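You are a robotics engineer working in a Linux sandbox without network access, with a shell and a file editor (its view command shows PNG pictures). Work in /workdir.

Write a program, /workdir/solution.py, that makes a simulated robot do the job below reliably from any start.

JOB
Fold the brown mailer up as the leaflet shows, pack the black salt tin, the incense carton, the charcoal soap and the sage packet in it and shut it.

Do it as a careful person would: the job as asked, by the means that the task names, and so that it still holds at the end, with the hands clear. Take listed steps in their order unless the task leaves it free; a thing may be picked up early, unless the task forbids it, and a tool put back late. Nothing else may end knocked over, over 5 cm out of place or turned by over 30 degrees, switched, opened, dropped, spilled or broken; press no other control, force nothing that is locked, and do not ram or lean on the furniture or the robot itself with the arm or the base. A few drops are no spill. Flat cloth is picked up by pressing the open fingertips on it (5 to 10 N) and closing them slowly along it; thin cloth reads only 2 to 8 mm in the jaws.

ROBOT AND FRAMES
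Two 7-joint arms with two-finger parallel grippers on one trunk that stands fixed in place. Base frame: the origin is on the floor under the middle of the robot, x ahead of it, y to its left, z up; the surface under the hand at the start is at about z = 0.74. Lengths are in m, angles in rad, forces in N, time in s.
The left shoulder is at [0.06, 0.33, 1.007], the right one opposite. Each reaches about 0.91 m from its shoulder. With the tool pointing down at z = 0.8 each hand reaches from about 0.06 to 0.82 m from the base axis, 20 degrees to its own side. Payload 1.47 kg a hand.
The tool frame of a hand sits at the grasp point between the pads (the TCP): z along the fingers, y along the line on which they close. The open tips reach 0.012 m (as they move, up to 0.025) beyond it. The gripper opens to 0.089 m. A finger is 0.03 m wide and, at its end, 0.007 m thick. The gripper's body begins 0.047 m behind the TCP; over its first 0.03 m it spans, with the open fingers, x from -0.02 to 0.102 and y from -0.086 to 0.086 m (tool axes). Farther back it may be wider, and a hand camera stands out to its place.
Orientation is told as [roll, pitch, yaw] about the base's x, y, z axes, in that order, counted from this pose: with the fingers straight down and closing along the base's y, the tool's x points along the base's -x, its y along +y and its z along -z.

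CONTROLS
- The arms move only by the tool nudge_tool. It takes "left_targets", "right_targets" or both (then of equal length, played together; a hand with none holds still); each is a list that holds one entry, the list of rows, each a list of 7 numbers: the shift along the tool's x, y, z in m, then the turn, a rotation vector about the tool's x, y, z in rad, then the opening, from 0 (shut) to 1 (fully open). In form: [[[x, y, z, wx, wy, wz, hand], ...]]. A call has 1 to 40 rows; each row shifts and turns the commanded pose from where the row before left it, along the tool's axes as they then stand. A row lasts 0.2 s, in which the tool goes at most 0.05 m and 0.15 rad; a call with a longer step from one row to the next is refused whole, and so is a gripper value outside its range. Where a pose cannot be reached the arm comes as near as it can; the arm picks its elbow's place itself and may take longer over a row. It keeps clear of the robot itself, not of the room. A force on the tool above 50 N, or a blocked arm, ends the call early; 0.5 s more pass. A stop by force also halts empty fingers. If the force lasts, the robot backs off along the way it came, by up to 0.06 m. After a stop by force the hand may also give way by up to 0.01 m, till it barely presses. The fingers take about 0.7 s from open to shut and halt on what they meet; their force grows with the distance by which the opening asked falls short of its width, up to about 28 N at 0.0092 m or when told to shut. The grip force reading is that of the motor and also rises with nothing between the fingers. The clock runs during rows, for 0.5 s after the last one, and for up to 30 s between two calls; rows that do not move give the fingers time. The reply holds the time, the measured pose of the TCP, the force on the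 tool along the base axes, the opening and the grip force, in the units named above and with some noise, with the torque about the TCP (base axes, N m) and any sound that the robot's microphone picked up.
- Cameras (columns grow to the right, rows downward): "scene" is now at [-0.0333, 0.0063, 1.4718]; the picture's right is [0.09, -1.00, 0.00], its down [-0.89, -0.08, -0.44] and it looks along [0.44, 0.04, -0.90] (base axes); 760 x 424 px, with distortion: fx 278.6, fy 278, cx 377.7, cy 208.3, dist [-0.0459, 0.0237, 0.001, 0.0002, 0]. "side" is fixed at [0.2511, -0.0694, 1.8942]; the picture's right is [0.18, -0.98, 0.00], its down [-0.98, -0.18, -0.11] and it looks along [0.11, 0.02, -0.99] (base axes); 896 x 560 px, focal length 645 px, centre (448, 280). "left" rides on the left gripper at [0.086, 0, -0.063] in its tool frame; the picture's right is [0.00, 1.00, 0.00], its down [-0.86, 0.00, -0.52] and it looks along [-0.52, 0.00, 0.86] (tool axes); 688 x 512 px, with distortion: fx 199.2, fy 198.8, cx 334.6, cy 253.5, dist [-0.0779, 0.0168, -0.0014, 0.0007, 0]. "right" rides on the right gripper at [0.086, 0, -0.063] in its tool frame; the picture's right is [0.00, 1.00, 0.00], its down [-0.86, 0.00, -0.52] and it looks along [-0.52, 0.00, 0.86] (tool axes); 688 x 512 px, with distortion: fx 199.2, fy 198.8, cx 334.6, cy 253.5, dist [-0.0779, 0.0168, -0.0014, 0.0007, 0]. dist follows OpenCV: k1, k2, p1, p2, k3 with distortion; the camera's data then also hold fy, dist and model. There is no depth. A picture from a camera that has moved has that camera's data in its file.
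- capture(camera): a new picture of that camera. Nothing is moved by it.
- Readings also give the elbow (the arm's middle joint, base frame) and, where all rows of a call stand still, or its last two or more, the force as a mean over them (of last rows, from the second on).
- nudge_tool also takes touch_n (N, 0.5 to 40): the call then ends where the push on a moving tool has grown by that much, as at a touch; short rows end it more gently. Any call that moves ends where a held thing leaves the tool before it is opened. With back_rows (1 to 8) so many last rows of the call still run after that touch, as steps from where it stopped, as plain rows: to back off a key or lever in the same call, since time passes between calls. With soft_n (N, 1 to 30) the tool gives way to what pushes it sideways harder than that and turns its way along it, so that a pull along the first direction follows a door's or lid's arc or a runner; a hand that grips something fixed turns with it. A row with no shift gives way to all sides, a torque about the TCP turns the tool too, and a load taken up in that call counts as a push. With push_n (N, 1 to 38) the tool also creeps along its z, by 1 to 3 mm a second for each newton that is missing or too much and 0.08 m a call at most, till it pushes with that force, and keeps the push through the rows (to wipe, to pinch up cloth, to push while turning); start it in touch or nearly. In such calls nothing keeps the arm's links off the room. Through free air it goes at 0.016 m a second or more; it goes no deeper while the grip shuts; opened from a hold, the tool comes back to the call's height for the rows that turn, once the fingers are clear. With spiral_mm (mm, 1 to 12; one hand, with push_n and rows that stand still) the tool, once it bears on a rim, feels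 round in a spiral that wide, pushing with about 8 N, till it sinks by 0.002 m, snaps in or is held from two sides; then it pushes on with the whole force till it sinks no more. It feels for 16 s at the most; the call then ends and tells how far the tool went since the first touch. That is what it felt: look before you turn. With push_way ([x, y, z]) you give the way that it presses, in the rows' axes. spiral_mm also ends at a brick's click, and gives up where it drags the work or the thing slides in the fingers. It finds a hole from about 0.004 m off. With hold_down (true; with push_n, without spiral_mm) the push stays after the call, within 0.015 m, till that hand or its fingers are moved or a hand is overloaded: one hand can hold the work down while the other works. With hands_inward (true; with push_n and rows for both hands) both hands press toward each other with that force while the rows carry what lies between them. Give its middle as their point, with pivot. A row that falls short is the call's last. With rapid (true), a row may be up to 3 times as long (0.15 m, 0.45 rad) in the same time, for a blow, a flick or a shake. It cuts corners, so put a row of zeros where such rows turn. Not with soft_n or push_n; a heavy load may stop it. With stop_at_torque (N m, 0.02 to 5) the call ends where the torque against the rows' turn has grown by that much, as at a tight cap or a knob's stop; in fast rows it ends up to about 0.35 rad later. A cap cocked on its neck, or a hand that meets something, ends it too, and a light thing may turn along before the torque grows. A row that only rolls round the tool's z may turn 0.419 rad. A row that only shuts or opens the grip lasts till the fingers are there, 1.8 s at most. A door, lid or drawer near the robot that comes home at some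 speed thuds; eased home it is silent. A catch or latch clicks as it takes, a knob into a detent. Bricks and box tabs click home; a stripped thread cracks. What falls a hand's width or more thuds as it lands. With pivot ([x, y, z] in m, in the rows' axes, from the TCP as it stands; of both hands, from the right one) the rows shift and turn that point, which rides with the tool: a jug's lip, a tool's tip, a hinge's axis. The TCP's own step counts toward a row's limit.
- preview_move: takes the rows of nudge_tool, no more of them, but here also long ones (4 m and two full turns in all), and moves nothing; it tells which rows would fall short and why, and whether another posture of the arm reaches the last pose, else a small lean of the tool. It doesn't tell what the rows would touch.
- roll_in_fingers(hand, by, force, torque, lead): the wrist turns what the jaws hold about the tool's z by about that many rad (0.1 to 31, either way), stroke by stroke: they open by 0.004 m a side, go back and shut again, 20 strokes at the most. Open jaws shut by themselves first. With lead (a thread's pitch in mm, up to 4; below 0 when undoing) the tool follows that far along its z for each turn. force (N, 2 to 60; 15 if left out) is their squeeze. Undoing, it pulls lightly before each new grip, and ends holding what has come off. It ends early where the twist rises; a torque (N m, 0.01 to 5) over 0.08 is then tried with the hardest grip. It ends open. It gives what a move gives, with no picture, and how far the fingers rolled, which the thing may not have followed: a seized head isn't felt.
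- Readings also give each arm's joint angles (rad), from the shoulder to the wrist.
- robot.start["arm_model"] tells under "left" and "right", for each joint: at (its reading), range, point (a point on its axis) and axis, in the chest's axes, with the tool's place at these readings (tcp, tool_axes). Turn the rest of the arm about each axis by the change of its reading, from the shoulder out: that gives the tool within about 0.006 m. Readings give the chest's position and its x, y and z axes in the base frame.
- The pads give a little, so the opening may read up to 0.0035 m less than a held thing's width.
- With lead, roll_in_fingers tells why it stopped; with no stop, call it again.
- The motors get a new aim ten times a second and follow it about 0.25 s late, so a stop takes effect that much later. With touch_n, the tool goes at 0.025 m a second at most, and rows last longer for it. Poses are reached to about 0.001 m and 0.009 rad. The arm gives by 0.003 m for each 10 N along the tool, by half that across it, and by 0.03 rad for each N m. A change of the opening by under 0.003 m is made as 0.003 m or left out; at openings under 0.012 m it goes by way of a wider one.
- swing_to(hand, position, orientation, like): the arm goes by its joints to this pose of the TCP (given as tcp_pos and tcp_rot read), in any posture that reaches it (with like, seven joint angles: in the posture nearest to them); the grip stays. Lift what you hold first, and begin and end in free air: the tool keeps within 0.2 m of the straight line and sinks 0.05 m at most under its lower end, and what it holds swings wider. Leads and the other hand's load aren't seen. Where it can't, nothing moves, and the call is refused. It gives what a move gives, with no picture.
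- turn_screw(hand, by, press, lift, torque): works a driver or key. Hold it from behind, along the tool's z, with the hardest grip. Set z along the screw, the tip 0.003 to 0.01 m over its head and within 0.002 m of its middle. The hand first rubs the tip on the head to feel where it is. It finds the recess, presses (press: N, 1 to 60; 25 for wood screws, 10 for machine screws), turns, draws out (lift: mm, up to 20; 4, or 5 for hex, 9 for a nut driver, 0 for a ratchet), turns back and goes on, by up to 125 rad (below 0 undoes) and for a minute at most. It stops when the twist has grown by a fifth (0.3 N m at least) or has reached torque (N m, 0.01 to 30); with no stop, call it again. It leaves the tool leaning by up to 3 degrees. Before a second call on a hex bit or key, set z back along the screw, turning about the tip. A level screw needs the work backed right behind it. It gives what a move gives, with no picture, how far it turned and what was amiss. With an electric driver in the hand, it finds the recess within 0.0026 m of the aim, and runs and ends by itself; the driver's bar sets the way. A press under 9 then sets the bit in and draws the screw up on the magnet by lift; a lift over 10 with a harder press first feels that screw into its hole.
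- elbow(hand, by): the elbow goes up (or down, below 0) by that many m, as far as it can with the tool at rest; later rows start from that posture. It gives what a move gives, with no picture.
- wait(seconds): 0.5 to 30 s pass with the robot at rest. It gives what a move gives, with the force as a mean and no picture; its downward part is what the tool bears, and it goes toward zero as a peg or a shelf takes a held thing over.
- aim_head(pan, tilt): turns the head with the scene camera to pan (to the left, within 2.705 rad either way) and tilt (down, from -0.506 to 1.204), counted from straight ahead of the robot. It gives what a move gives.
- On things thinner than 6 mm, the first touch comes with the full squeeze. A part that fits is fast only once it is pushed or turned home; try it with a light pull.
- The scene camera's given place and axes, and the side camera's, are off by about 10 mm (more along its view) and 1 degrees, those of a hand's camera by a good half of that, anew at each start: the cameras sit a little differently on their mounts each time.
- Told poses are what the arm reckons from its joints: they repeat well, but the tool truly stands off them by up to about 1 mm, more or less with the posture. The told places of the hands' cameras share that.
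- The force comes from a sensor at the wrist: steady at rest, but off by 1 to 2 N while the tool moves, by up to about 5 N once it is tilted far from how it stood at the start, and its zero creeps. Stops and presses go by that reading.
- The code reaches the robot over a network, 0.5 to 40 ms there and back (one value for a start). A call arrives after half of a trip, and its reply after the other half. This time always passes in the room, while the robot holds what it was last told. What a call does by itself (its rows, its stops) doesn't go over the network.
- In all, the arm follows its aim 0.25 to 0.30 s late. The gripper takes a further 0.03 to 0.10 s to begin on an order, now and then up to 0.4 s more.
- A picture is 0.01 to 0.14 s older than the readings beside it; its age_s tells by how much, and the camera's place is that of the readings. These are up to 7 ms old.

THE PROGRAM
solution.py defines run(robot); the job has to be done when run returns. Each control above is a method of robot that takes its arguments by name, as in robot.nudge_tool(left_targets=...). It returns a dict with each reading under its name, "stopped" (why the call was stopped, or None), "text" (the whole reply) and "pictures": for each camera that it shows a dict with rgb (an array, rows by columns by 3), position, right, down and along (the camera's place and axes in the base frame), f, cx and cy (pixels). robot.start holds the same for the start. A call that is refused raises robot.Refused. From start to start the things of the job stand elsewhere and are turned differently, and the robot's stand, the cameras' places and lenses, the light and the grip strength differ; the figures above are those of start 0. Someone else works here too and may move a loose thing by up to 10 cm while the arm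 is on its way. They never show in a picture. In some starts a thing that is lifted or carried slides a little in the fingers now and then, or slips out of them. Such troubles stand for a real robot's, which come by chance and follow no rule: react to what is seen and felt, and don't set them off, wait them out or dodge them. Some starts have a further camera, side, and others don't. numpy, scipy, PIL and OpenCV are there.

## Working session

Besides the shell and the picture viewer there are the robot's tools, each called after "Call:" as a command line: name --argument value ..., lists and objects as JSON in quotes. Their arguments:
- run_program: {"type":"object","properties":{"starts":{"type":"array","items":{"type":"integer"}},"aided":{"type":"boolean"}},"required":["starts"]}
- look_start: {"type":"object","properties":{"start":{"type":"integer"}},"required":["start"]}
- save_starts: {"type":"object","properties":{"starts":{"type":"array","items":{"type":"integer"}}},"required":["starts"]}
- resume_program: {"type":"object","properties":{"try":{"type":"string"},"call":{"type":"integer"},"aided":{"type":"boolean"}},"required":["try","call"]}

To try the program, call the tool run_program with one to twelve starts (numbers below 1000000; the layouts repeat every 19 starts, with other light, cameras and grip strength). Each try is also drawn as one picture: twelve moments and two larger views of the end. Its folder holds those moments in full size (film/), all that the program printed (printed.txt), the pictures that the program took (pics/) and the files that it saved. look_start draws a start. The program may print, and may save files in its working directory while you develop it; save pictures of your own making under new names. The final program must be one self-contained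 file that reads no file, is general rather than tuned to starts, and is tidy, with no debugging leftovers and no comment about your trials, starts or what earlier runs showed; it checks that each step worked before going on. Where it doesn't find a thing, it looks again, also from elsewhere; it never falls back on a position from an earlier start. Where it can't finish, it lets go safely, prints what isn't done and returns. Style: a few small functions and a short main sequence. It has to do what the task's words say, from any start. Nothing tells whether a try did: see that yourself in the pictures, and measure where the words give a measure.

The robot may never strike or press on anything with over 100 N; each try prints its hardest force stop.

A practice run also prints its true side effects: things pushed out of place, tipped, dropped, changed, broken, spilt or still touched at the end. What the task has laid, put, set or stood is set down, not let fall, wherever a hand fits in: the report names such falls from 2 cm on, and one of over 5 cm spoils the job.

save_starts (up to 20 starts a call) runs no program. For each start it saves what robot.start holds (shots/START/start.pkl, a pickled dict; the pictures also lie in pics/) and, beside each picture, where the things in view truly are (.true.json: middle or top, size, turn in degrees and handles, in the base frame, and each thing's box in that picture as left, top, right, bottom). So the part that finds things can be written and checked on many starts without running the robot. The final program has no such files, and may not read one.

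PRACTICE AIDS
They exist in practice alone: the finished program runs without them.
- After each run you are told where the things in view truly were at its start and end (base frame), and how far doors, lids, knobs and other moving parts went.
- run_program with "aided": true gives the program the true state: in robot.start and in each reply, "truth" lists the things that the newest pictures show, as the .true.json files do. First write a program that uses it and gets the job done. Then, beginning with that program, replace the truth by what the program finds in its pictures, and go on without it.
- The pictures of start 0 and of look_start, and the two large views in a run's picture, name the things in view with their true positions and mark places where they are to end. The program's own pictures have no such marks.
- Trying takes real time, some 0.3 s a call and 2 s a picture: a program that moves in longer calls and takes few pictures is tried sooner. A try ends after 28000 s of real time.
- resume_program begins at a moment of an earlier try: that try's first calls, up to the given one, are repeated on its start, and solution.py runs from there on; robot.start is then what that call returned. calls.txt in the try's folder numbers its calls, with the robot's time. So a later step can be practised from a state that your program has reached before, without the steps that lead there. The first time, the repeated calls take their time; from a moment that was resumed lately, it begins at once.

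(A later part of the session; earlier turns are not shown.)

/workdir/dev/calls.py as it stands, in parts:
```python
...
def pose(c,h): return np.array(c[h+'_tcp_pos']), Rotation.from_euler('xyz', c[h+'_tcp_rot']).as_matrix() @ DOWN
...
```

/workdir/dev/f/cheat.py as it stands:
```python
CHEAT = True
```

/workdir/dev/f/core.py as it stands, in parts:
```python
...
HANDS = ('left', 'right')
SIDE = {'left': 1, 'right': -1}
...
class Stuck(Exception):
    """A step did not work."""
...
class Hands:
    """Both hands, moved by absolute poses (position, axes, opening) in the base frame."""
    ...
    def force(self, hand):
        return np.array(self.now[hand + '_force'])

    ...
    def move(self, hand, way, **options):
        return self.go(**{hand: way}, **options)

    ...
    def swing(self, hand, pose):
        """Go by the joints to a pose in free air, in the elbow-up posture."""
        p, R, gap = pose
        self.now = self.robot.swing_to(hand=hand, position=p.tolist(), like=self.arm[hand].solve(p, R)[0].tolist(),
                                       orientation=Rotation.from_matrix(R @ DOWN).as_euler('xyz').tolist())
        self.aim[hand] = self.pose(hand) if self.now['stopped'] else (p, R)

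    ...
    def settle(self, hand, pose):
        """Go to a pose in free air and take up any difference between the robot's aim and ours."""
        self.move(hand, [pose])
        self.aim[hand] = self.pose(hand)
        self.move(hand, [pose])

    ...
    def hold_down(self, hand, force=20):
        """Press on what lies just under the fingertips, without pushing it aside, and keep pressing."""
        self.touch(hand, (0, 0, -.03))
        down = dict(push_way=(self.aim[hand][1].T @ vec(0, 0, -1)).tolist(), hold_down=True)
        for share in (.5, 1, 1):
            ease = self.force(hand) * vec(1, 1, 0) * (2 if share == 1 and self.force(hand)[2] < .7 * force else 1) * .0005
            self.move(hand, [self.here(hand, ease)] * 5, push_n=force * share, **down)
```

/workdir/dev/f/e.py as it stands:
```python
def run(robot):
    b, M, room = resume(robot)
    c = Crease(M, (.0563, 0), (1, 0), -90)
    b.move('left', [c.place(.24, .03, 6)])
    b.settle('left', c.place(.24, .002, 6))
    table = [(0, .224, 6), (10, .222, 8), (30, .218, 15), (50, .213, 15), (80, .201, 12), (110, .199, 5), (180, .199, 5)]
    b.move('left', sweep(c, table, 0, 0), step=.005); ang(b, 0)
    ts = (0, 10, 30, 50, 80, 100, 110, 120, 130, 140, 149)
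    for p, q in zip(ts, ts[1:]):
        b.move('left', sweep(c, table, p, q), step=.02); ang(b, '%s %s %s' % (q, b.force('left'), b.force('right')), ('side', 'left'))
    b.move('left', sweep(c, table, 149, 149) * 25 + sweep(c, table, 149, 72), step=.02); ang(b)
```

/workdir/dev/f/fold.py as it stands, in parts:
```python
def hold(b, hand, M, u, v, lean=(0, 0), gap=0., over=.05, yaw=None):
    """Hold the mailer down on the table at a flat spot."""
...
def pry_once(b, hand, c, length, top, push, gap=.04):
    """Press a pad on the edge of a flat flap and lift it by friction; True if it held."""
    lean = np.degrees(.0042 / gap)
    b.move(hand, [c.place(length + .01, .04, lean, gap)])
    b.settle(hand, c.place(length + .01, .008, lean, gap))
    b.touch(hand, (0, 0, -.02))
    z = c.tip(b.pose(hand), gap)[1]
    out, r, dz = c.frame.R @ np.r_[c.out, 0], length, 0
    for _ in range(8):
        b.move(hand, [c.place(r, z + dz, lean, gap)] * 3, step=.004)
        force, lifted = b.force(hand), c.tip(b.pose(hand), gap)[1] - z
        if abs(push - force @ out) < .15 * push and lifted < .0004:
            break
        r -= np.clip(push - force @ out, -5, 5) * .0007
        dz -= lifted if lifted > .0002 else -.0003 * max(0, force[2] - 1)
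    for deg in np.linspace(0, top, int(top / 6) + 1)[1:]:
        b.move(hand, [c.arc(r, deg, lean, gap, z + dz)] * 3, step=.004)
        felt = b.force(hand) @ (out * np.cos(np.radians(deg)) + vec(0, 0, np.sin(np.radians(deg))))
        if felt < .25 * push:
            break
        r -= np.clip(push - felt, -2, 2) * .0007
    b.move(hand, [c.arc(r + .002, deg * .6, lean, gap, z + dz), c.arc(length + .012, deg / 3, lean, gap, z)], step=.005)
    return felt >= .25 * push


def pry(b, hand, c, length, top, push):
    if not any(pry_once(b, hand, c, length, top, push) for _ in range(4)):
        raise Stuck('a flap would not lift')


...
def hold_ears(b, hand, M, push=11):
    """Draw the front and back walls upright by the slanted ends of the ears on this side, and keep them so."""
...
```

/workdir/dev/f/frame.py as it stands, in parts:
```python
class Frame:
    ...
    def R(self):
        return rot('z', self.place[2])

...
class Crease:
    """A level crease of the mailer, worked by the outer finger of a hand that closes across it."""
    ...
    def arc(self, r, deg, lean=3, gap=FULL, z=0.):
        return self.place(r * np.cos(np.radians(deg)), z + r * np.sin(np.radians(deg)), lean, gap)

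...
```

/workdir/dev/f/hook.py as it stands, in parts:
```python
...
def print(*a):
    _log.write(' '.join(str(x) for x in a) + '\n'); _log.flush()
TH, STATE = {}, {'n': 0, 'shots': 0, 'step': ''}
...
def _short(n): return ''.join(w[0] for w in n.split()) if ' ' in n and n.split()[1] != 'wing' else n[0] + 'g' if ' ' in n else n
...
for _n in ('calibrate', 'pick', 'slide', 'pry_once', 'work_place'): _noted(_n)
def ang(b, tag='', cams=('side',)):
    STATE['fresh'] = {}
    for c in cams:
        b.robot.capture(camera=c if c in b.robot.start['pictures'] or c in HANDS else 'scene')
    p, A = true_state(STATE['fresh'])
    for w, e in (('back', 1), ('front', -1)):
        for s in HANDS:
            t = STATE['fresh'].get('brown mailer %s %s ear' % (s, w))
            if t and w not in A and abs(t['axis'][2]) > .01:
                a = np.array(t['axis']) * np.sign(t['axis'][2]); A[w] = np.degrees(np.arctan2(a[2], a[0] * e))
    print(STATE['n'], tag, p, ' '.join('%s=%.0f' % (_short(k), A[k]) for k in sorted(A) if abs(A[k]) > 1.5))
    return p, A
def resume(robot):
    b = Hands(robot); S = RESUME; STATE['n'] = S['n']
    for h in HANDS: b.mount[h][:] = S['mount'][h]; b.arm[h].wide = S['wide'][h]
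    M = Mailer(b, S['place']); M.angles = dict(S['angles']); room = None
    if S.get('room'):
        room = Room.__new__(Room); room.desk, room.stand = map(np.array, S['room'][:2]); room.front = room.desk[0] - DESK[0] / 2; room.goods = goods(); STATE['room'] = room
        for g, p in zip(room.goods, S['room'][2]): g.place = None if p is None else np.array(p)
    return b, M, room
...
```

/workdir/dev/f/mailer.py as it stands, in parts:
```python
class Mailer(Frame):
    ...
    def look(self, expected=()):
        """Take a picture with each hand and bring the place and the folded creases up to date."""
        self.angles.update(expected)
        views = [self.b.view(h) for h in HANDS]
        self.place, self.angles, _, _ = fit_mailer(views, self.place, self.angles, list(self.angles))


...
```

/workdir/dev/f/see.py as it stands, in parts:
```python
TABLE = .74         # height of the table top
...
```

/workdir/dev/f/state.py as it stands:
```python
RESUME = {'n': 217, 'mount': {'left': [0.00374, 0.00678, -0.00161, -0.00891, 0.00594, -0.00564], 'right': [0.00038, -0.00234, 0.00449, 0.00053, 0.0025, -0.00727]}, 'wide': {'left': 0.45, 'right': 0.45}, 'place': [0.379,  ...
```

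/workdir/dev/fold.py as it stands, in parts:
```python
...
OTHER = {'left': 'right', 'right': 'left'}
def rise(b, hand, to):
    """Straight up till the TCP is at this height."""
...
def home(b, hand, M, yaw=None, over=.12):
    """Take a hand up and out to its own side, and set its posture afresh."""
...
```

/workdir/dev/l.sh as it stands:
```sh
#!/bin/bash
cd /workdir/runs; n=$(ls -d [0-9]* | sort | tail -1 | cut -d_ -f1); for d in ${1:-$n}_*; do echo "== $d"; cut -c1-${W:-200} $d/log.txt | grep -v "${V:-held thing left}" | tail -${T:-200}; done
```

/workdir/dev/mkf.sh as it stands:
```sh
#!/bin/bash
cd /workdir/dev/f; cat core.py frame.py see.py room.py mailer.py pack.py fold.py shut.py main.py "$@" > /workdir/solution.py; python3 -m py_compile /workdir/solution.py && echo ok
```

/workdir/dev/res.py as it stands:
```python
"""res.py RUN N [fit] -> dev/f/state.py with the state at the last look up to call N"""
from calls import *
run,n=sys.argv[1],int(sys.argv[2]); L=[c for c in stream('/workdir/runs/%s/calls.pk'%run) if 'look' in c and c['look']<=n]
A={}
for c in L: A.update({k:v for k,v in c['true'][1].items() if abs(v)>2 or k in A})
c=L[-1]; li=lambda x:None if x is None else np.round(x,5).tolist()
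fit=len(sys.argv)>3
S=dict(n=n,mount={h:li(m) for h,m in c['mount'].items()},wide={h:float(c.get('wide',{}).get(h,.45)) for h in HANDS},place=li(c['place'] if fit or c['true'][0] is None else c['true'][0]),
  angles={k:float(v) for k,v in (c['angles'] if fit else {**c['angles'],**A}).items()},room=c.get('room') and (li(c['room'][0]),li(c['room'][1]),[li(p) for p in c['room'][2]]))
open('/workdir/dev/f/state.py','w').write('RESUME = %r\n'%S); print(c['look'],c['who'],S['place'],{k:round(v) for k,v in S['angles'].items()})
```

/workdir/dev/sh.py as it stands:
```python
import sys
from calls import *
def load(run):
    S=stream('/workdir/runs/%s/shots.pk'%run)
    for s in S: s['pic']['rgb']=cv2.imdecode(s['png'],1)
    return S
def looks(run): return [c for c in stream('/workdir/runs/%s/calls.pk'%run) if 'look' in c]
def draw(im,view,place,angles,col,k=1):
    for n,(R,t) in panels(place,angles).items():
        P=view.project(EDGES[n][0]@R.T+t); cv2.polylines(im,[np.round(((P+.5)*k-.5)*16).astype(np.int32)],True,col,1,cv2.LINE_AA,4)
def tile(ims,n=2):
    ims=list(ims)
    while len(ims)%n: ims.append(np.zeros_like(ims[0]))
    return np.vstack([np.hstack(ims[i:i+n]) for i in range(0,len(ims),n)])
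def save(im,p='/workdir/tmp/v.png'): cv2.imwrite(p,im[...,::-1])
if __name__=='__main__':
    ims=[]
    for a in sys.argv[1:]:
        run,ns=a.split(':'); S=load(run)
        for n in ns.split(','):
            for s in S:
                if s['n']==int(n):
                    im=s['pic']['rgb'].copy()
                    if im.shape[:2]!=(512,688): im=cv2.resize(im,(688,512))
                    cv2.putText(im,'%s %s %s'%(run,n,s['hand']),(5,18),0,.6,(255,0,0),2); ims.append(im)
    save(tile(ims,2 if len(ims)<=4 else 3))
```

```bash
cd /workdir; grep -n "def roll_in" -A32 dev/fold.py; grep -n "def lock" -A22 dev/fold.py; dev/py dev/calls.py 050_start9 382 420 lr;  dev/py dev/calls.py 050_start1 396 420 l
```

```text
155:def roll_in(b, hand, M):
156-    s = SIDE[hand]
157-    at = lambda d, z, gap, yaw=0: M.pose((-.008, s * (.0932 + d), z), s * yaw, (0, 0), gap, -s)
158-    b.swing(hand, at(.135, .18, .03, 40))
159-    b.settle(hand, at(.135, .06, .03, 40))
160-    b.move(hand, [at(.08, .082, .03, 30), at(.04, .102, .035, 15)], step=.01)
161-    way = [at(d, z, gap) for d, z, gap in ((.01, .112, .04), (-.015, .112, .04), (-.03, .104, .045), (-.038, .09, .045), (-.038, .076, .045), (-.036, .062, .044),
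162-                                           (-.036, .05, .04), (-.036, .037, .039), (-.032, .022, .035), (-.027, .011, .03))]
163-    b.move(hand, way, step=.004); ang(b, ('left', 'right', 'side'), b.force(hand))
164-    print('calls', b.robot.n)
165-    lock(b, hand, M)
166-
167-
168-def lock(b, hand, M):
169-    s = SIDE[hand]
170-    at = lambda d, z, gap, yaw=0: M.pose((-.008, s * (.0932 + d), z), s * yaw, (0, 0), gap, -s)
171-    b.clicks = 0
172-    b.move(hand, [at(.0015 - g, .008 + .15 * g, g) for g in np.arange(.026, .008, -.001)]); ang(b, ('left', 'right', 'side'), '%s %s %s' % (b.force(hand), b.now[hand + '_opening'], b.now[hand + '_gripper_force']))
173-    b.move(hand, [at(-.008, .009, .008)] * 4 + [at(-.0115, .009, .016), at(-.0185, .009, .03)] * 1 + [at(-.0185, .009, .03)] * 3); ang(b, ('left', 'right', 'side'), '%s %s %s' % (b.force(hand), b.now[hand + '_opening'], b.now[hand + '_gripper_force']))
174-    rise(b, hand, M.origin[2] + .11)
175-    b.settle(hand, at(-.004, .08, 0))
176-    b.hold_down(hand, 20); ang(b, ('left', 'right', 'side'), '%s %s %s' % (M.tip(b.pose(hand), 0), b.force(hand), b.clicks))
177-
178-
179-def hold_ears(b, hand, M, push=11):
180-    """Draw the front and back walls upright by the slanted ends of the ears on this side, and keep them so."""
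181-    def at(deg, dz, v=.091):
182-        a = np.radians(deg)
183-        return M.pose((0, SIDE[hand] * v, .0665 * np.cos(a) + dz), OUT[hand], (-2, 0), 2 * (.0503 - .0665 * np.sin(a)))
184-
185-    b.move(hand, [at(18, .1, .07), at(18, .03, .07), at(18, .02)])
186-    b.settle(hand, at(18, .014))
187-    b.touch(hand, (0, 0, -.025), 3)
168:def lock(b, hand, M):
169-    s = SIDE[hand]
170-    at = lambda d, z, gap, yaw=0: M.pose((-.008, s * (.0932 + d), z), s * yaw, (0, 0), gap, -s)
171-    b.clicks = 0
172-    b.move(hand, [at(.0015 - g, .008 + .15 * g, g) for g in np.arange(.026, .008, -.001)]); ang(b, ('left', 'right', 'side'), '%s %s %s' % (b.force(hand), b.now[hand + '_opening'], b.now[hand + '_gripper_force']))
173-    b.move(hand, [at(-.008, .009, .008)] * 4 + [at(-.0115, .009, .016), at(-.0185, .009, .03)] * 1 + [at(-.0185, .009, .03)] * 3); ang(b, ('left', 'right', 'side'), '%s %s %s' % (b.force(hand), b.now[hand + '_opening'], b.now[hand + '_gripper_force']))
174-    rise(b, hand, M.origin[2] + .11)
175-    b.settle(hand, at(-.004, .08, 0))
176-    b.hold_down(hand, 20); ang(b, ('left', 'right', 'side'), '%s %s %s' % (M.tip(b.pose(hand), 0), b.force(hand), b.clicks))
177-
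178-
179-def hold_ears(b, hand, M, push=11):
180-    """Draw the front and back walls upright by the slanted ends of the ears on this side, and keep them so."""
181-    def at(deg, dz, v=.091):
182-        a = np.radians(deg)
183-        return M.pose((0, SIDE[hand] * v, .0665 * np.cos(a) + dz), OUT[hand], (-2, 0), 2 * (.0503 - .0665 * np.sin(a)))
184-
185-    b.move(hand, [at(18, .1, .07), at(18, .03, .07), at(18, .02)])
186-    b.settle(hand, at(18, .014))
187-    b.touch(hand, (0, 0, -.025), 3)
188-    dz = b.pose(hand)[0][2] - at(18, 0)[0][2]; st(b, hand, dz)
189-    for t in (18, 18, 22, 26, 30, 34, 38, 41):
190-        dz -= np.clip(push - b.force(hand)[2], -5, 6) * .0004
  look 382 [ 0.395  0.033 -1.   ] {'right back ear': 84, 'right front ear': 85, 'right wall': 32, 'right rim': 9, 'right lining': 16, 'back': 90, 'front': 91, 'tuck': 11}
384 swing sw |l tip[-17.  240.  192.5] g89 F[-0.1  0.6 -0.4] |r tip[  2.4 -89.   44.3] g12 F[-1.9 -1.  14. ]
385 settle nu |l tip[-17.9 240.   60.1] g30 F[0.1 0.6 0. ] |r tip[  2.6 -89.   44.3] g12 F[-2.4 -0.9 14.8]
386 settle nu |l tip[-17.3 240.   59.9] g30 F[ 0.1  0.6 -0.5] |r tip[  2.6 -89.   44.3] g12 F[-1.7 -0.9 14.1]
387 roll_in nu |l tip[-12.9 150.4 102.8] g36 F[-0.   0.9 -0.5] |r tip[  2.6 -88.9  44.2] g12 F[-1.7 -0.7 13.9]
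388 roll_in nu |l tip[-8.4 77.1 34.1] g37 F[-0.7 -0.4  0.8] |r tip[  2.8 -88.7  44.1] g12 F[-1.1 -0.5 13.6]
389 roll_in nu |l tip[-8.9 81.2 11.4] g30 F[-0.6 -0.7  0.6] |r tip[  2.8 -88.7  44.1] g12 F[-1.  -0.5 13.2]
390 roll_in nu |l tip[-7.8 90.4  9.3] g9 F[ 0.3  1.  -0.3] |r tip[  2.9 -88.5  44.2] g12 F[-1.  -0.2 13.4]
391 roll_in nu |l tip[-8.3 89.9  9.3] g30 F[ 0.1  0.6 -0.5] |r tip[  2.9 -88.5  44.2] g12 F[-1.  -0.4 13.5]
392 rise nu |l tip[-9.2 90.1 85.4] g30 F[-0.   0.7 -0.3] |r tip[  2.9 -88.5  44.2] g12 F[-0.7 -0.3 13.2]
393 settle nu |l tip[-7.8 89.1 79. ] g0 F[-0.   0.5 -0.3] |r tip[  2.9 -88.5  44.2] g12 F[-1.1 -0.3 13.5]
394 settle nu |l tip[-8.3 89.4 80.1] g0 F[-0.   0.5 -0.6] |r tip[  2.9 -88.5  44.2] g12 F[-0.9 -0.3 13.3]
395 touch nu |l tip[-9.  89.5 67. ] g0 F[0.2 1.  0. ] |r tip[  2.9 -88.5  44.2] g12 F[-1.2 -0.3 13.5]
396 hold_down nu |l tip[-7.7 88.7 66.4] g0 F[-4.2  0.9 10.9] |r tip[  2.9 -88.5  44.2] g12 F[-0.6 -0.1 13. ]
397 hold_down nu |l tip[-7.8 88.2 65.3] g0 F[-1.9  1.6 21. ] |r tip[  3.  -88.5  44.2] g12 F[-0.5 -0.  12.8]
398 hold_down nu |l tip[-7.8 88.3 65.4] g0 F[ 0.1  1.1 20.1] |r tip[  3.  -88.5  44.2] g12 F[-0.7 -0.2 13. ]
399 rise nu |l tip[-7.8 88.2 65.3] g0 F[-0.3  1.2 20.1] |r tip[  0.2 -90.7 137. ] g14 F[ 0.  -0.6 -0.7]
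400 rise nu |l tip[-7.8 88.2 65.3] g0 F[-0.4  1.2 20.6] |r tip[  0.9 -91.  144.9] g14 F[ 0.1 -0.4 -0.2]
401 home nu |l tip[-7.8 88.2 65.3] g0 F[-0.2  1.5 20. ] |r tip[  0.3 -90.6 201.1] g89 F[ 0.  -0.9 -0.3]
402 swing sw |l tip[-7.8 88.3 65.3] g0 F[-0.3  0.2 20. ] |r tip[ -31.5 -259.8  200.3] g89 F[ 0.2 -0.4  0. ]
  look 404 [ 0.395  0.033 -1.   ] {'left rim': 92, 'left lining': 89, 'left wall': 90, 'left front ear': 90, 'left back ear': 90, 'front': 90, 'back': 89, 'tuck': 9}
406 swing sw |l tip[-7.8 88.4 65.3] g0 F[-0.3  0.3 19.9] |r tip[ -17.5 -239.3  192.6] g89 F[ 0.  -0.4 -0.2]
407 settle nu |l tip[-7.8 88.4 65.3] g0 F[-0.8  0.2 20.6] |r tip[ -17.4 -239.1   60.2] g30 F[ 0.2 -0.5 -0.7]
408 settle nu |l tip[-7.8 88.4 65.3] g0 F[-0.2  0.2 20. ] |r tip[ -17.9 -239.3   60. ] g30 F[ 0.1 -0.5 -0.3]
409 roll_in nu |l tip[-7.8 88.4 65.3] g0 F[-0.2  0.2 20.1] |r tip[ -12.3 -150.1  102.1] g36 F[ 0.2 -1.1 -0.1]
410 roll_in nu |l tip[-7.8 88.4 65.3] g0 F[-0.3  0.4 20.1] |r tip[ -8.4 -77.8  33.7] g37 F[-0.3 -0.4  0.4]
411 roll_in nu |l tip[-7.8 88.4 65.3] g0 F[-0.3  0.4 20. ] |r tip[ -8.2 -81.2  11.2] g30 F[0.1 0.2 0.3]
412 roll_in nu |l tip[-7.8 88.4 65.3] g0 F[-0.3  0.4 20.1] |r tip[ -8.4 -89.4   9.3] g10 F[-1.   1.9 -0.1]
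413 roll_in nu |l tip[-7.8 88.4 65.3] g0 F[-0.3  0.5 20. ] |r tip[ -8.  -89.1   9.1] g30 F[0.3 0.4 0.3]
414 rise nu |l tip[-7.7 88.4 65.3] g0 F[-0.   0.5 19.4] |r tip[ -8.  -90.6  85.9] g30 F[ 0.2 -0.6 -0.2]
415 settle nu |l tip[-7.7 88.4 65.3] g0 F[-0.3  0.4 19.9] |r tip[ -8.1 -88.4  80.1] g0 F[-0.1 -0.3 -0.1]
416 settle nu |l tip[-7.7 88.4 65.3] g0 F[-0.1  0.4 20. ] |r tip[ -8.3 -89.7  79.2] g0 F[ 0.1 -0.5  0.1]
417 touch nu |l tip[-7.6 88.4 65.3] g0 F[-0.2  0.5 20. ] |r tip[ -8.3 -89.1  65.8] g0 F[-0.1 -0.4  0.1]
418 hold_down nu |l tip[-7.7 88.5 65.3] g0 F[ 0.1  0.3 19.7] |r tip[ -7.9 -88.7  65.3] g0 F[-2.6 -1.6  9.5]
419 hold_down nu |l tip[-7.7 88.5 65.3] g0 F[ 0.4  0.5 19.4] |r tip[ -7.9 -88.7  65.3] g0 F[-3.  -3.6 20.6]
420 hold_down nu |l tip[-7.7 88.5 65.3] g0 F[ 0.3  0.5 19.6] |r tip[ -7.9 -88.8  65.4] g0 F[ 0.  -0.5 20. ]
  look 396 [ 0.434  0.102 -1.   ] {'right back ear': 84, 'right front ear': 86, 'right wall': 34, 'right rim': 6, 'right lining': 18, 'back': 90, 'front': 91, 'tuck': 11}
398 swing sw |l tip[-18.  240.1 193.3] g89 F[-0.1 -0.  -0.2]
399 settle nu |l tip[-17.3 239.6  60.7] g30 F[ 0.  -0.7 -0.1]
400 settle nu |l tip[-17.7 240.   59.8] g30 F[-0.5 -0.3 -0.3]
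401 roll_in nu |l tip[-13.1 150.  102.5] g36 F[-0.3  0.3  0.1]
402 roll_in nu |l tip[-7.8 77.  33.7] g37 F[-0.4 -0.6  1.3]
403 roll_in nu |l tip[-8.  81.1 11.3] g32 F[-0.2 -1.   1.4]
404 roll_in nu |l tip[-7.7 89.2  9.2] g11 F[ 0.2 -2.7  0.4]
405 roll_in nu |l tip[-7.9 89.3  8.8] g30 F[ 0.2 -1.   0.5]
406 rise nu |l tip[-8.3 90.1 85.8] g30 F[ 0.  -0.4 -0.1]
407 settle nu |l tip[-7.7 89.3 79.4] g0 F[-0.4 -0.1  0.5]
408 settle nu |l tip[-8.4 88.8 79.7] g0 F[0.1 0.  0. ]
409 touch nu |l tip[-8.5 89.  66.2] g0 F[-0.   0.4  0.7]
410 hold_down nu |l tip[-8.2 88.8 65.8] g0 F[-4.3  0.3  9.2]
411 hold_down nu |l tip[-8.1 88.7 65.7] g0 F[-0.6  2.1 19.7]
412 hold_down nu |l tip[-8.1 88.7 65.7] g0 F[-0.7  2.2 19.5]
```

```bash
cd /workdir; python3 - <<'E'
p='dev/f/e.py'; s=open(p).read()
s=s.replace("[(0, .224, 6), (10, .222, 8), (30, .218, 15), (50, .213, 15), (80, .201, 12), (110, .199, 5), (180, .199, 5)]","[(0, .2245, 6), (10, .2235, 8), (30, .2215, 15), (45, .22, 22), (60, .215, 24), (80, .202, 15), (110, .199, 5), (180, .199, 5)]")
s=s.replace("ts = (0, 10, 30, 50, 80, 100, 110, 120, 130, 140, 149)","ts = (0, 10, 20, 30, 45, 60, 80, 110, 140, 149)").replace("('side', 'left')","('side',)")
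open(p,'w').write(s)
E
dev/mkf.sh hook.py state.py e.py
```

```text
ok
```

Call:
resume_program --try "050_start0" --call 217 --aided true

```text
start 0: the program ran to its end; ended at 305 s after 26 calls; force stops 0; side effects: order box right inner is still touched; picture: runs/052_start0/film.png
truly, at the start (base frame, m): brown mailer middle [0.389, -0.002, 0.741], turned -90.0 degrees; black salt tin middle [0.355, 0.302, 0.749], turned -117.0 degrees; brown mailer inside top [0.393, -0.002, 0.743], turned -90.0 degrees; incense carton middle [0.323, 0.426, 0.749], turned -26.0 degrees; charcoal soap middle [0.357, -0.302, 0.749], turned -95.0 degrees; sage packet middle [0.313, -0.397, 0.749], turned 138.0 degrees; leaflet middle [0.595, -0.393, 0.873], turned -77.0 degrees; brown mailer right lid wing middle [0.563, -0.107, 0.741], turned to 0.0 degrees (shut 90.0, open 0.0); brown mailer right back ear middle [0.475, -0.117, 0.741], turned to 0.0 degrees (shut 90.0, open 0.0); brown mailer right inner wall middle [0.389, -0.196, 0.741], turned to 0.0 degrees (shut 90.0, open 0.0); brown mailer right wall top middle [0.389, -0.162, 0.741], turned to 0.0 degrees (shut 90.0, open 0.0); brown mailer left inner wall middle [0.389, 0.192, 0.741], turned to 0.0 degrees (shut 90.0, open 0.0); brown mailer left wall top middle [0.389, 0.158, 0.741], turned to 0.0 degrees (shut 90.0, open 0.0); brown mailer left outer wall middle [0.389, 0.123, 0.741], turned to -0.0 degrees (shut 90.0, open 0.0); brown mailer right outer wall middle [0.389, -0.127, 0.741], turned to -0.0 degrees (shut 90.0, open 0.0); brown mailer left back ear middle [0.475, 0.113, 0.741], turned to 0.0 degrees (shut 90.0, open 0.0)
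truly, at the end (base frame, m): brown mailer middle [0.378, 0.113, 0.742], turned -91.0 degrees; black salt tin middle [0.63, 0.319, 0.75], turned -116.0 degrees; brown mailer inside top [0.382, 0.113, 0.743], turned -91.0 degrees; incense carton middle [0.591, 0.43, 0.749], turned -26.0 degrees; charcoal soap middle [0.357, -0.302, 0.749], turned -95.0 degrees; sage packet middle [0.313, -0.397, 0.749], turned 138.0 degrees; brown mailer tuck flap middle [0.46, 0.112, 0.94], turned to 10.3 degrees (shut 90.0, open 0.0); brown mailer right inner wall middle [0.375, -0.081, 0.741], turned to 0.3 degrees (shut 90.0, open 0.0); brown mailer right wall top middle [0.375, -0.047, 0.741], turned to -0.3 degrees (shut 90.0, open 0.0); brown mailer right outer wall middle [0.376, -0.012, 0.742], turned to 0.0 degrees (shut 90.0, open 0.0); brown mailer right back ear middle [0.439, -0.003, 0.771], turned to -1.2 degrees (shut 90.0, open 0.0); brown mailer right front ear middle [0.313, -0.001, 0.771], turned to -1.1 degrees (shut 90.0, open 0.0); brown mailer lid middle [0.455, 0.112, 0.858], turned to 5.1 degrees (shut 90.0, open 0.0); brown mailer right lid wing middle [0.453, 0.007, 0.858], turned to 0.2 degrees (shut 90.0, open 0.0); brown mailer left lid wing middle [0.457, 0.217, 0.858], turned to 0.1 degrees (shut 90.0, open 0.0); brown mailer back wall middle [0.441, 0.112, 0.772], turned to 77.7 degrees (shut 90.0, open 0.0)
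truly, parts that move: brown mailer right lid wing turns from 90 (shut) to 0 (open) degrees: 0 at the start, 0 to 0.2 on the way, 0.2 at the end; brown mailer right back ear turns from 90 (shut) to 0 (open) degrees: 0 at the start, -1.9 to 0.1 on the way, -1.2 at the end; brown mailer right inner wall turns from 90 (shut) to 0 (open) degrees: 0 at the start, 0 to 0.7 on the way, 0.3 at the end; brown mailer right wall top turns from 90 (shut) to 0 (open) degrees: 0 at the start, -0.3 to 0.6 on the way, -0.3 at the end; brown mailer left inner wall turns from 90 (shut) to 0 (open) degrees: 0 at the start, 0 to 0 on the way, 0 at the end; brown mailer left wall top turns from 90 (shut) to 0 (open) degrees: 0 at the start, 0 to 0 on the way, 0 at the end; brown mailer left outer wall turns from 90 (shut) to 0 (open) degrees: -0 at the start, -0 to -0 on the way, -0 at the end; brown mailer right outer wall turns from 90 (shut) to 0 (open) degrees: -0 at the start, -0.8 to 0.2 on the way, 0 at the end
```

```bash
cd /workdir; dev/l.sh
```

```text
== 052_start0
222 0 [ 0.379  0.113 -1.   ] front=78 tuck=10
224 10 [1.9 1.5 0.3] [-3.7 -1.1 34.8] [ 0.378  0.113 -1.   ] back=5 front=78 lid=6 tuck=12
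226 20 [ 1.3 -0.1 -0.8] [-3.7 -1.  34.5] [ 0.378  0.113 -1.   ] back=11 front=78 lid=10 tuck=13
228 30 [ 1.5  0.  -0.7] [-3.6 -0.9 34.5] [ 0.378  0.113 -1.   ] back=18 front=78 lid=13 tuck=14
230 45 [ 1.3  0.1 -0.1] [-3.7 -0.9 34.6] [ 0.378  0.113 -1.   ] back=32 front=78 lid=14 tuck=15
232 60 [1.5 0.  0.3] [-3.7 -1.1 34.3] [ 0.378  0.113 -1.   ] back=48 front=78 lid=13 tuck=15
234 80 [ 1.2 -0.7  1.2] [-3.6 -1.1 34.2] [ 0.378  0.113 -1.   ] back=69 front=78 lid=12 tuck=14
236 110 [ 1.1 -0.6 -0.1] [-3.6 -1.2 34.1] [ 0.378  0.113 -1.   ] back=102 front=78 lid=10 tuck=12
238 140 [0.4 0.  0.5] [-3.7 -0.9 34.6] [ 0.378  0.113 -1.   ] back=133 front=78 lid=9 tuck=12
240 149 [0.9 0.6 1.6] [-3.6 -0.8 34.4] [ 0.378  0.113 -1.   ] back=137 front=78 lid=17 rbe=-2 tuck=12
243  [ 0.378  0.113 -1.   ] back=78 front=78 lid=5 tuck=10
```

```bash
cd /workdir
python3 - <<'E'
p='dev/f/fold.py'; s=open(p).read()
s=s.replace("[(0, .224, 6), (10, .222, 8), (30, .218, 15), (50, .213, 15), (80, .201, 12), (110, .199, 5), (180, .199, 5)]","[(0, .2245, 6), (10, .2237, 8), (30, .222, 15), (45, .2205, 22), (60, .216, 24), (80, .203, 15), (110, .199, 5), (180, .199, 5)]")
open(p,'w').write(s)
E
cat > dev/f/e.py <<'E'
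def side_up(b, hand, M):
    s, other = SIDE[hand], OTHER[hand]

    def at(d, z):
        return M.pose((-.025, s * (.0932 + d), z), 180, (np.interp(d, (0, .1), (-8, 0)), s * 15))

    home(b, other, M, -s * 40, over=.17)
    b.move(other, [M.pose((-.01, -s * .05, .17))])
    hold(b, other, M, -.003, -s * .03, over=.1, yaw=0)
    b.swing(hand, M.pose((-.02, s * .26, .17), 180, (0, 0), .04))
    pry(b, hand, Crease(M, (-.012, s * .0932), (0, s), 180), .1325, 30, 4); ang(b, 'pried', ('side', hand))
    b.move(hand, [at(.16, .03)])
    b.settle(hand, at(.146, .004))
    way = [at(d, z) for d, z in ((.132, .004), (.126, .028), (.117, .05), (.104, .068), (.088, .083), (.047, .096), (.005, .098), (-.012, .097))]
    for w in way:
        b.move(hand, [w], step=.008); ang(b, '%s' % (M.R.T @ b.force(hand)), (hand,))
    b.move(hand, way[-1:] * 10, step=.008)
    b.move(hand, [at(d, z) for d, z in ((.005, .098), (.05, .095), (.12, .07), (.13, .16))], step=.01)
    home(b, hand, M)
    home(b, other, M, over=.17)
    M.look({hand + ' wall': 46, hand + ' rim': 8, hand + ' lining': 0})


def roll_in(b, hand, M):
    s = SIDE[hand]

    def at(d, z, gap, yaw=0):
        return M.pose((-.008, s * (.0932 + d), z), s * yaw, (0, 0), gap, -s)

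    b.swing(hand, at(.135, .18, .03, 40))
    b.settle(hand, at(.135, .06, .03, 40))
    b.move(hand, [at(.08, .082, .03, 30), at(.04, .1, .035, 15)], step=.01)
    b.clicks = 0
    for d, z, gap in (
        (.01, .103, .04), (-.015, .102, .04), (-.03, .097, .045), (-.038, .088, .045), (-.038, .076, .045), (-.036, .062, .044),
        (-.036, .05, .04), (-.036, .037, .039), (-.032, .022, .035), (-.027, .011, .03)):
        b.move(hand, [at(d, z, gap)], step=.004); ang(b, '%s %s %s' % (d, z, M.R.T @ b.force(hand)), (hand,))
    b.move(hand, [at(.0015 - g, .008 + .15 * g, g) for g in np.arange(.026, .008, -.001)]); ang(b, b.now[hand + '_opening'], (hand,))
    b.move(hand, [at(-.008, .009, .008)] * 4 + [at(-.0115, .009, .016)] + [at(-.0185, .009, .03)] * 4); ang(b, 'open', (hand,))
    b.rise(hand, TABLE + .11)
    b.settle(hand, at(-.004, .08, 0))
    b.hold_down(hand, 20); ang(b, b.clicks, (hand,))
    if not b.clicks:
        raise Stuck(f'the {hand} wall did not lock')
    M.angles.update({name: 90 for name in ('front', 'back', *(f'{hand} {p}' for p in ('wall', 'rim', 'lining', 'front ear', 'back ear')))})


def run(robot):
    b, M, room = resume(robot)
    home(b, 'left', M)
    for hand in HANDS:
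        side_up(b, hand, M)
    hold_ears(b, 'right', M)
    roll_in(b, 'left', M)
    home(b, 'right', M, over=.17)
    M.look()
    roll_in(b, 'right', M)
    for hand in HANDS:
        home(b, hand, M, over=.17)
    M.look()
E
dev/py dev/res.py 050_start1 288; dev/mkf.sh hook.py cheat.py state.py e.py
```

```text
287 fold_up/front_ear [0.435, 0.102, -1.0] {'front': 74, 'left front ear': 82, 'right front ear': 77, 'tuck': 11, 'back': 73, 'lid': 6, 'left back ear': 81, 'right back ear': 120}
ok
```

Call:
resume_program --try "050_start1" --call 288 --aided true

```text
start 1: the program crashed; ended at 493 s after 63 calls; force stops 0; side effects: order box is still touched; picture: runs/053_start1/film.png
truly, at the start (base frame, m): brown mailer middle [0.419, -0.018, 0.741], turned -98.0 degrees; black salt tin middle [0.571, 0.159, 0.749], turned 100.0 degrees; brown mailer inside top [0.423, -0.019, 0.743], turned -98.0 degrees; incense carton middle [0.728, 0.147, 0.749], turned 42.0 degrees; charcoal soap middle [0.416, -0.448, 0.749], turned 25.0 degrees; sage packet middle [0.523, -0.347, 0.749], turned 99.0 degrees; brown mailer left lid wing middle [0.606, 0.063, 0.741], turned to 0.0 degrees (shut 90.0, open 0.0); brown mailer right inner wall middle [0.393, -0.21, 0.741], turned to 0.0 degrees (shut 90.0, open 0.0); brown mailer left back ear middle [0.52, 0.084, 0.741], turned to 0.0 degrees (shut 90.0, open 0.0); brown mailer right wall top middle [0.397, -0.177, 0.741], turned to 0.0 degrees (shut 90.0, open 0.0); brown mailer left inner wall middle [0.445, 0.174, 0.741], turned to 0.0 degrees (shut 90.0, open 0.0); brown mailer left wall top middle [0.44, 0.14, 0.741], turned to 0.0 degrees (shut 90.0, open 0.0); leaflet middle [0.716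, -0.421, 0.873], turned -91.0 degrees; brown mailer right back ear middle [0.489, -0.144, 0.741], turned to 0.0 degrees (shut 90.0, open 0.0); brown mailer left outer wall middle [0.435, 0.106, 0.741], turned to -0.0 degrees (shut 90.0, open 0.0); brown mailer right outer wall middle [0.402, -0.142, 0.741], turned to -0.0 degrees (shut 90.0, open 0.0)
truly, at the end (base frame, m): brown mailer middle [0.436, 0.104, 0.741], turned -91.0 degrees; black salt tin middle [0.605, 0.272, 0.75], turned 109.0 degrees; brown mailer inside top [0.44, 0.104, 0.743], turned -91.0 degrees; incense carton middle [0.68, 0.319, 0.749], turned 42.0 degrees; charcoal soap middle [0.416, -0.448, 0.749], turned 25.0 degrees; sage packet middle [0.523, -0.347, 0.749], turned 99.0 degrees; brown mailer left inner wall middle [0.439, 0.298, 0.743], turned to 0.4 degrees (shut 90.0, open 0.0); brown mailer front wall middle [0.371, 0.105, 0.772], turned to 74.5 degrees (shut 90.0, open 0.0); brown mailer right front ear middle [0.394, 0.011, 0.777], turned to 83.3 degrees (shut 90.0, open 0.0); brown mailer back wall middle [0.502, 0.102, 0.772], turned to 72.6 degrees (shut 90.0, open 0.0); brown mailer left wall top middle [0.439, 0.263, 0.742], turned to 0.2 degrees (shut 90.0, open 0.0); brown mailer right back ear middle [0.477, 0.009, 0.778], turned to 80.5 degrees (shut 90.0, open 0.0); brown mailer right outer wall middle [0.434, -0.021, 0.742], turned to 0.0 degrees (shut 90.0, open 0.0); brown mailer left outer wall middle [0.438, 0.229, 0.742], turned to 0.7 degrees (shut 90.0, open 0.0); brown mailer left front ear middle [0.397, 0.198, 0.777], turned to 82.0 degrees (shut 90.0, open 0.0); brown mailer lid middle [0.524, 0.102, 0.855], turned to 4.4 degrees (shut 90.0, open 0.0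)
truly, parts that move: brown mailer left lid wing turns from 90 (shut) to 0 (open) degrees: 0 at the start, -1.1 to 0.1 on the way, -1.1 at the end; brown mailer right inner wall turns from 90 (shut) to 0 (open) degrees: 0 at the start, 0 to 0.3 on the way, 0.2 at the end; brown mailer left back ear turns from 90 (shut) to 0 (open) degrees: 0 at the start, -1.2 to 133.5 on the way, 80.9 at the end; brown mailer right wall top turns from 90 (shut) to 0 (open) degrees: 0 at the start, -0.3 to 0 on the way, -0.3 at the end; brown mailer left inner wall turns from 90 (shut) to 0 (open) degrees: 0 at the start, -1 to 10.9 on the way, 0.4 at the end; brown mailer left wall top turns from 90 (shut) to 0 (open) degrees: 0 at the start, -0.9 to 11.6 on the way, 0.2 at the end; brown mailer right back ear turns from 90 (shut) to 0 (open) degrees: 0 at the start, -2.1 to 133.8 on the way, 80.5 at the end; brown mailer left outer wall turns from 90 (shut) to 0 (open) degrees: -0 at the start, -0 to 13.6 on the way, 0.7 at the end
Traceback (most recent call last):
  File "solution.py", line 1183, in run
    side_up(b, hand, M)
    ~~~~~~~^^^^^^^^^^^^
  File "solution.py", line 1142, in side_up
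    pry(b, hand, Crease(M, (-.012, s * .0932), (0, s), 180), .1325, 30, 4); ang(b, 'pried', ('side', hand))
    ~~~^^^^^^^^^^^^^^^^^^^^^^^^^^^^^^^^^^^^^^^^^^^^^^^^^^^^^^^^^^^^^^^^^^^
  File "solution.py", line 755, in pry
    raise Stuck('a flap would not lift')
<run_path>.Stuck: a flap would not lift
```

```bash
cd /workdir; dev/l.sh | sed 's/\[ 0.4[0-9]* *0.1[0-9]* *-\?[0-9.]* *\]//'
```

```text
== 053_start1
305 side_up/hold e[ 0.8 -1.4  0.2] lid=4/-1 rbe=80/97 rfe=83/118
318 pry slipped
329 pry slipped
340 pry slipped
351 pry slipped
```

```bash
cd /workdir; dev/py dev/calls.py 053_start1 305 340 l
```

```text
  look 305 [ 0.436  0.104 -1.   ] {'front': 74, 'right front ear': 83, 'back': 73, 'right back ear': 80, 'left front ear': 82, 'lid': 4, 'left back ear': 81}
307 swing sw |l tip[-20.7 258.2 182.4] g89 F[-0.1 -0.4 -0.3]
308 pry_once nu |l tip[-12.7 214.7  42.9] g40 F[ 0.2 -0.1 -0.1]
309 settle nu |l tip[-12.5 214.   10.1] g40 F[-0.5  0.2 -0.3]
310 settle nu |l tip[-11.7 214.5  10.5] g40 F[-0.4 -0.2  0. ]
311 touch nu |l tip[-12.1 214.7   2.8] g40 F[-0.4 -0.1  0.4]
312 pry_once nu |l tip[-11.9 205.9   3. ] g41 F[-0.1  3.5  0.7]
313 pry_once nu |l tip[-11.9 205.   16.6] g41 F[ 0.   3.1 -0.1]
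314 pry_once nu |l tip[-11.8 202.1  30.3] g41 F[ 0.5  3.5 -0.3]
315 pry_once nu |l tip[-11.8 198.   43.9] g41 F[-0.   2.7 -0.3]
316 pry_once nu |l tip[-12.2 192.3  55.6] g41 F[-0.3  2.8 -0.2]
317 pry_once nu |l tip[-11.6 184.4  68.1] g40 F[-0.3  0.2 -0.3]
318 pry_once nu |l tip[-11.7 215.   27.3] g40 F[-0.3 -0.1 -0.4]
319 pry_once nu |l tip[-11.7 215.4  41.7] g40 F[ 0.   0.  -0.1]
320 settle nu |l tip[-12.1 214.9   9.6] g40 F[-0.2  0.3 -0.6]
321 settle nu |l tip[-12.  214.4  10.3] g40 F[-0.1  0.2 -0.5]
322 touch nu |l tip[-11.7 214.7   2.7] g40 F[ 0.  -0.1 -0.1]
323 pry_once nu |l tip[-11.5 206.    3.1] g41 F[-0.1  3.7 -0.4]
324 pry_once nu |l tip[-11.5 205.1  17. ] g41 F[-0.1  3.1 -0.3]
325 pry_once nu |l tip[-11.7 201.8  30.5] g41 F[-0.3  4.1  0. ]
326 pry_once nu |l tip[-11.7 198.   43.2] g41 F[ 0.4  2.9 -0.2]
327 pry_once nu |l tip[-12.2 192.1  56.5] g41 F[-0.3  3.1 -0.1]
328 pry_once nu |l tip[-11.7 184.5  67.9] g40 F[-0.4 -0.  -0.7]
329 pry_once nu |l tip[-12.2 214.4  27.1] g40 F[-0.   0.4 -0.2]
330 pry_once nu |l tip[-12.2 214.5  42. ] g40 F[-0.2  0.2  0. ]
331 settle nu |l tip[-11.5 213.8  10.4] g40 F[ 0.2  0.7 -0.2]
332 settle nu |l tip[-11.9 214.   10. ] g40 F[-0.1  0.4 -0.4]
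333 touch nu |l tip[-12.7 215.2   2.6] g40 F[ 0.1 -0.1  0.1]
334 pry_once nu |l tip[-11.3 206.    3. ] g41 F[ 0.4  3.9 -0.7]
335 pry_once nu |l tip[-11.4 205.   16.4] g41 F[0.5 3.2 0. ]
336 pry_once nu |l tip[-11.3 202.2  29.9] g41 F[ 0.2  3.3 -0.3]
337 pry_once nu |l tip[-11.5 198.   42.7] g41 F[-0.5  3.3 -0.3]
338 pry_once nu |l tip[-11.8 192.3  55.6] g41 F[-0.9  3.7  0.5]
339 pry_once nu |l tip[-11.3 185.3  67.2] g40 F[ 0.1  0.1 -0.4]
340 pry_once nu |l tip[-11.8 214.8  27.4] g40 F[-0.2 -0.1 -0.4]
```

```bash
cd /workdir; python3 - <<'E'
p='dev/f/fold.py'; s=open(p).read()
s=s.replace("""    b.move(hand, [c.arc(r + .002, deg * .6, lean, gap, z + dz), c.arc(length + .012, deg / 3, lean, gap, z)], step=.005)
""","""    b.move(hand, [c.arc(r + .001, t, lean, gap, z + dz) for t in np.linspace(deg, deg / 5, 5)] + [c.arc(length + .012, deg / 5, lean, gap, z)], step=.004)
""")
open(p,'w').write(s)
p='dev/f/e.py'; s=open(p).read()
s=s.replace("""    pry(b, hand, Crease(M, (-.012, s * .0932), (0, s), 180), .1325, 30, 4); ang(b, 'pried', ('side', hand))
""","""    for top in (18, 42):
        pry(b, hand, Crease(M, (-.012, s * .0932), (0, s), 180), .1325, top, 3.5); ang(b, 'pried', ('side', hand))
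""")
open(p,'w').write(s)
p='dev/f/hook.py'; s=open(p).read()
s=s.replace("' '.join('%s=%.0f' % (_short(k), A[k]) for k in sorted(A) if abs(A[k]) > 1.5))","' '.join('%s=%.1f' % (_short(k), A[k]) for k in sorted(A) if abs(A[k] - OLD.get(k, 0)) > .5)); OLD.update(A)").replace("def ang(","OLD = {}\ndef ang(").replace("print(STATE['n'], tag, p, ","print(STATE['n'], tag, '' if p is None or np.abs((p - OLD.get(0, 0)) / (1, 1, 1000)).max() < .0015 else OLD.update({0: p}) or p, ")
open(p,'w').write(s)
E
dev/mkf.sh hook.py cheat.py state.py e.py
```

```text
ok
```

Call:
resume_program --try "050_start1" --call 288 --aided true

```text
start 1: the program crashed; ended at 522 s after 80 calls; force stops 0; side effects: order box is still touched; picture: runs/054_start1/film.png
truly, at the start (base frame, m): brown mailer middle [0.419, -0.018, 0.741], turned -98.0 degrees; black salt tin middle [0.571, 0.159, 0.749], turned 100.0 degrees; brown mailer inside top [0.423, -0.019, 0.743], turned -98.0 degrees; incense carton middle [0.728, 0.147, 0.749], turned 42.0 degrees; charcoal soap middle [0.416, -0.448, 0.749], turned 25.0 degrees; sage packet middle [0.523, -0.347, 0.749], turned 99.0 degrees; brown mailer left lid wing middle [0.606, 0.063, 0.741], turned to 0.0 degrees (shut 90.0, open 0.0); brown mailer right inner wall middle [0.393, -0.21, 0.741], turned to 0.0 degrees (shut 90.0, open 0.0); brown mailer left back ear middle [0.52, 0.084, 0.741], turned to 0.0 degrees (shut 90.0, open 0.0); brown mailer right wall top middle [0.397, -0.177, 0.741], turned to 0.0 degrees (shut 90.0, open 0.0); brown mailer left inner wall middle [0.445, 0.174, 0.741], turned to 0.0 degrees (shut 90.0, open 0.0); brown mailer left wall top middle [0.44, 0.14, 0.741], turned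 to 0.0 degrees (shut 90.0, open 0.0); leaflet middle [0.716, -0.421, 0.873], turned -91.0 degrees; brown mailer right back ear middle [0.489, -0.144, 0.741], turned to 0.0 degrees (shut 90.0, open 0.0); brown mailer left outer wall middle [0.435, 0.106, 0.741], turned to -0.0 degrees (shut 90.0, open 0.0); brown mailer right outer wall middle [0.402, -0.142, 0.741], turned to -0.0 degrees (shut 90.0, open 0.0)
truly, at the end (base frame, m): brown mailer middle [0.436, 0.103, 0.741], turned -91.0 degrees; black salt tin middle [0.605, 0.272, 0.75], turned 109.0 degrees; brown mailer inside top [0.44, 0.103, 0.743], turned -91.0 degrees; incense carton middle [0.68, 0.319, 0.749], turned 42.0 degrees; charcoal soap middle [0.416, -0.448, 0.749], turned 25.0 degrees; sage packet middle [0.523, -0.347, 0.749], turned 99.0 degrees; brown mailer left inner wall middle [0.439, 0.297, 0.742], turned to -0.8 degrees (shut 90.0, open 0.0); brown mailer front wall middle [0.371, 0.104, 0.772], turned to 74.5 degrees (shut 90.0, open 0.0); brown mailer left wall top middle [0.438, 0.263, 0.742], turned to -0.7 degrees (shut 90.0, open 0.0); brown mailer right front ear middle [0.394, 0.011, 0.777], turned to 83.3 degrees (shut 90.0, open 0.0); brown mailer back wall middle [0.502, 0.102, 0.772], turned to 72.7 degrees (shut 90.0, open 0.0); brown mailer right back ear middle [0.476, 0.008, 0.778], turned to 80.4 degrees (shut 90.0, open 0.0); brown mailer right outer wall middle [0.434, -0.022, 0.742], turned to 0.0 degrees (shut 90.0, open 0.0); brown mailer left outer wall middle [0.438, 0.228, 0.742], turned to 0.7 degrees (shut 90.0, open 0.0); brown mailer left front ear middle [0.397, 0.197, 0.777], turned to 82.0 degrees (shut 90.0, open 0.0); brown mailer lid middle [0.523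, 0.102, 0.855], turned to 4.4 degrees (shut 90.0, open 0.0)
truly, parts that move: brown mailer left lid wing turns from 90 (shut) to 0 (open) degrees: 0 at the start, -1.1 to 0 on the way, -1.1 at the end; brown mailer right inner wall turns from 90 (shut) to 0 (open) degrees: 0 at the start, 0 to 0.2 on the way, 0.2 at the end; brown mailer left back ear turns from 90 (shut) to 0 (open) degrees: 0 at the start, 0 to 80.9 on the way, 80.9 at the end; brown mailer right wall top turns from 90 (shut) to 0 (open) degrees: 0 at the start, -0.3 to 0 on the way, -0.3 at the end; brown mailer left inner wall turns from 90 (shut) to 0 (open) degrees: 0 at the start, -0.8 to 10.7 on the way, -0.8 at the end; brown mailer left wall top turns from 90 (shut) to 0 (open) degrees: 0 at the start, -0.7 to 11.5 on the way, -0.7 at the end; brown mailer right back ear turns from 90 (shut) to 0 (open) degrees: 0 at the start, 0 to 80.5 on the way, 80.4 at the end; brown mailer left outer wall turns from 90 (shut) to 0 (open) degrees: -0 at the start, -0 to 13.1 on the way, 0.7 at the end
Traceback (most recent call last):
  File "solution.py", line 1185, in run
    side_up(b, hand, M)
    ~~~~~~~^^^^^^^^^^^^
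  File "solution.py", line 1144, in side_up
    pry(b, hand, Crease(M, (-.012, s * .0932), (0, s), 180), .1325, top, 3.5); ang(b, 'pried', ('side', hand))
    ~~~^^^^^^^^^^^^^^^^^^^^^^^^^^^^^^^^^^^^^^^^^^^^^^^^^^^^^^^^^^^^^^^^^^^^^^
  File "solution.py", line 755, in pry
    raise Stuck('a flap would not lift')
<run_path>.Stuck: a flap would not lift
```

```bash
cd /workdir; dev/l.sh
```

```text
== 054_start1
305 side_up/hold e[-0.1 -0.4  0.2] rbe=80/97 rfe=83/99
320 pried [ 0.436  0.103 -1.   ] back=72.7 front=74.5 lfe=82.0 ll=1.1 lr=1.0 lid=4.5 rbe=80.5 rfe=83.3
331 pry slipped
342 pry slipped
357 pry slipped
368 pry slipped
```

```bash
cd /workdir; python3 - <<'E'
p='dev/f/e.py'; s=open(p).read()
s=s.replace("""    for top in (18, 42):
        pry(b, hand, Crease(M, (-.012, s * .0932), (0, s), 180), .1325, top, 3.5); ang(b, 'pried', ('side', hand))
""","""    pry_once(b, hand, Crease(M, (-.012, s * .0932), (0, s), 180), .1325, 42, 6.5); ang(b, 'pried', ('side', hand))
    if sum(OLD.get(hand + ' ' + k, 0) * w for k, w in (('wall', 2.3), ('rim', 1.2), ('lining', 1.1))) < 12: raise Stuck('low')
""")
s=s.replace("def side_up","""_m = Hands.move
def _mv(self, hand, way, **k):
    r = _m(self, hand, way, **k)
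    if sys._getframe(1).f_code.co_name == 'pry_once' and 'deg' in sys._getframe(1).f_locals: ang(self, '%s %s' % (sys._getframe(1).f_locals['deg'], self.force(hand)), (hand,))
    return r
Hands.move = _mv
def side_up""",1)
open(p,'w').write(s)
E
dev/mkf.sh hook.py cheat.py state.py e.py
```

```text
ok
```

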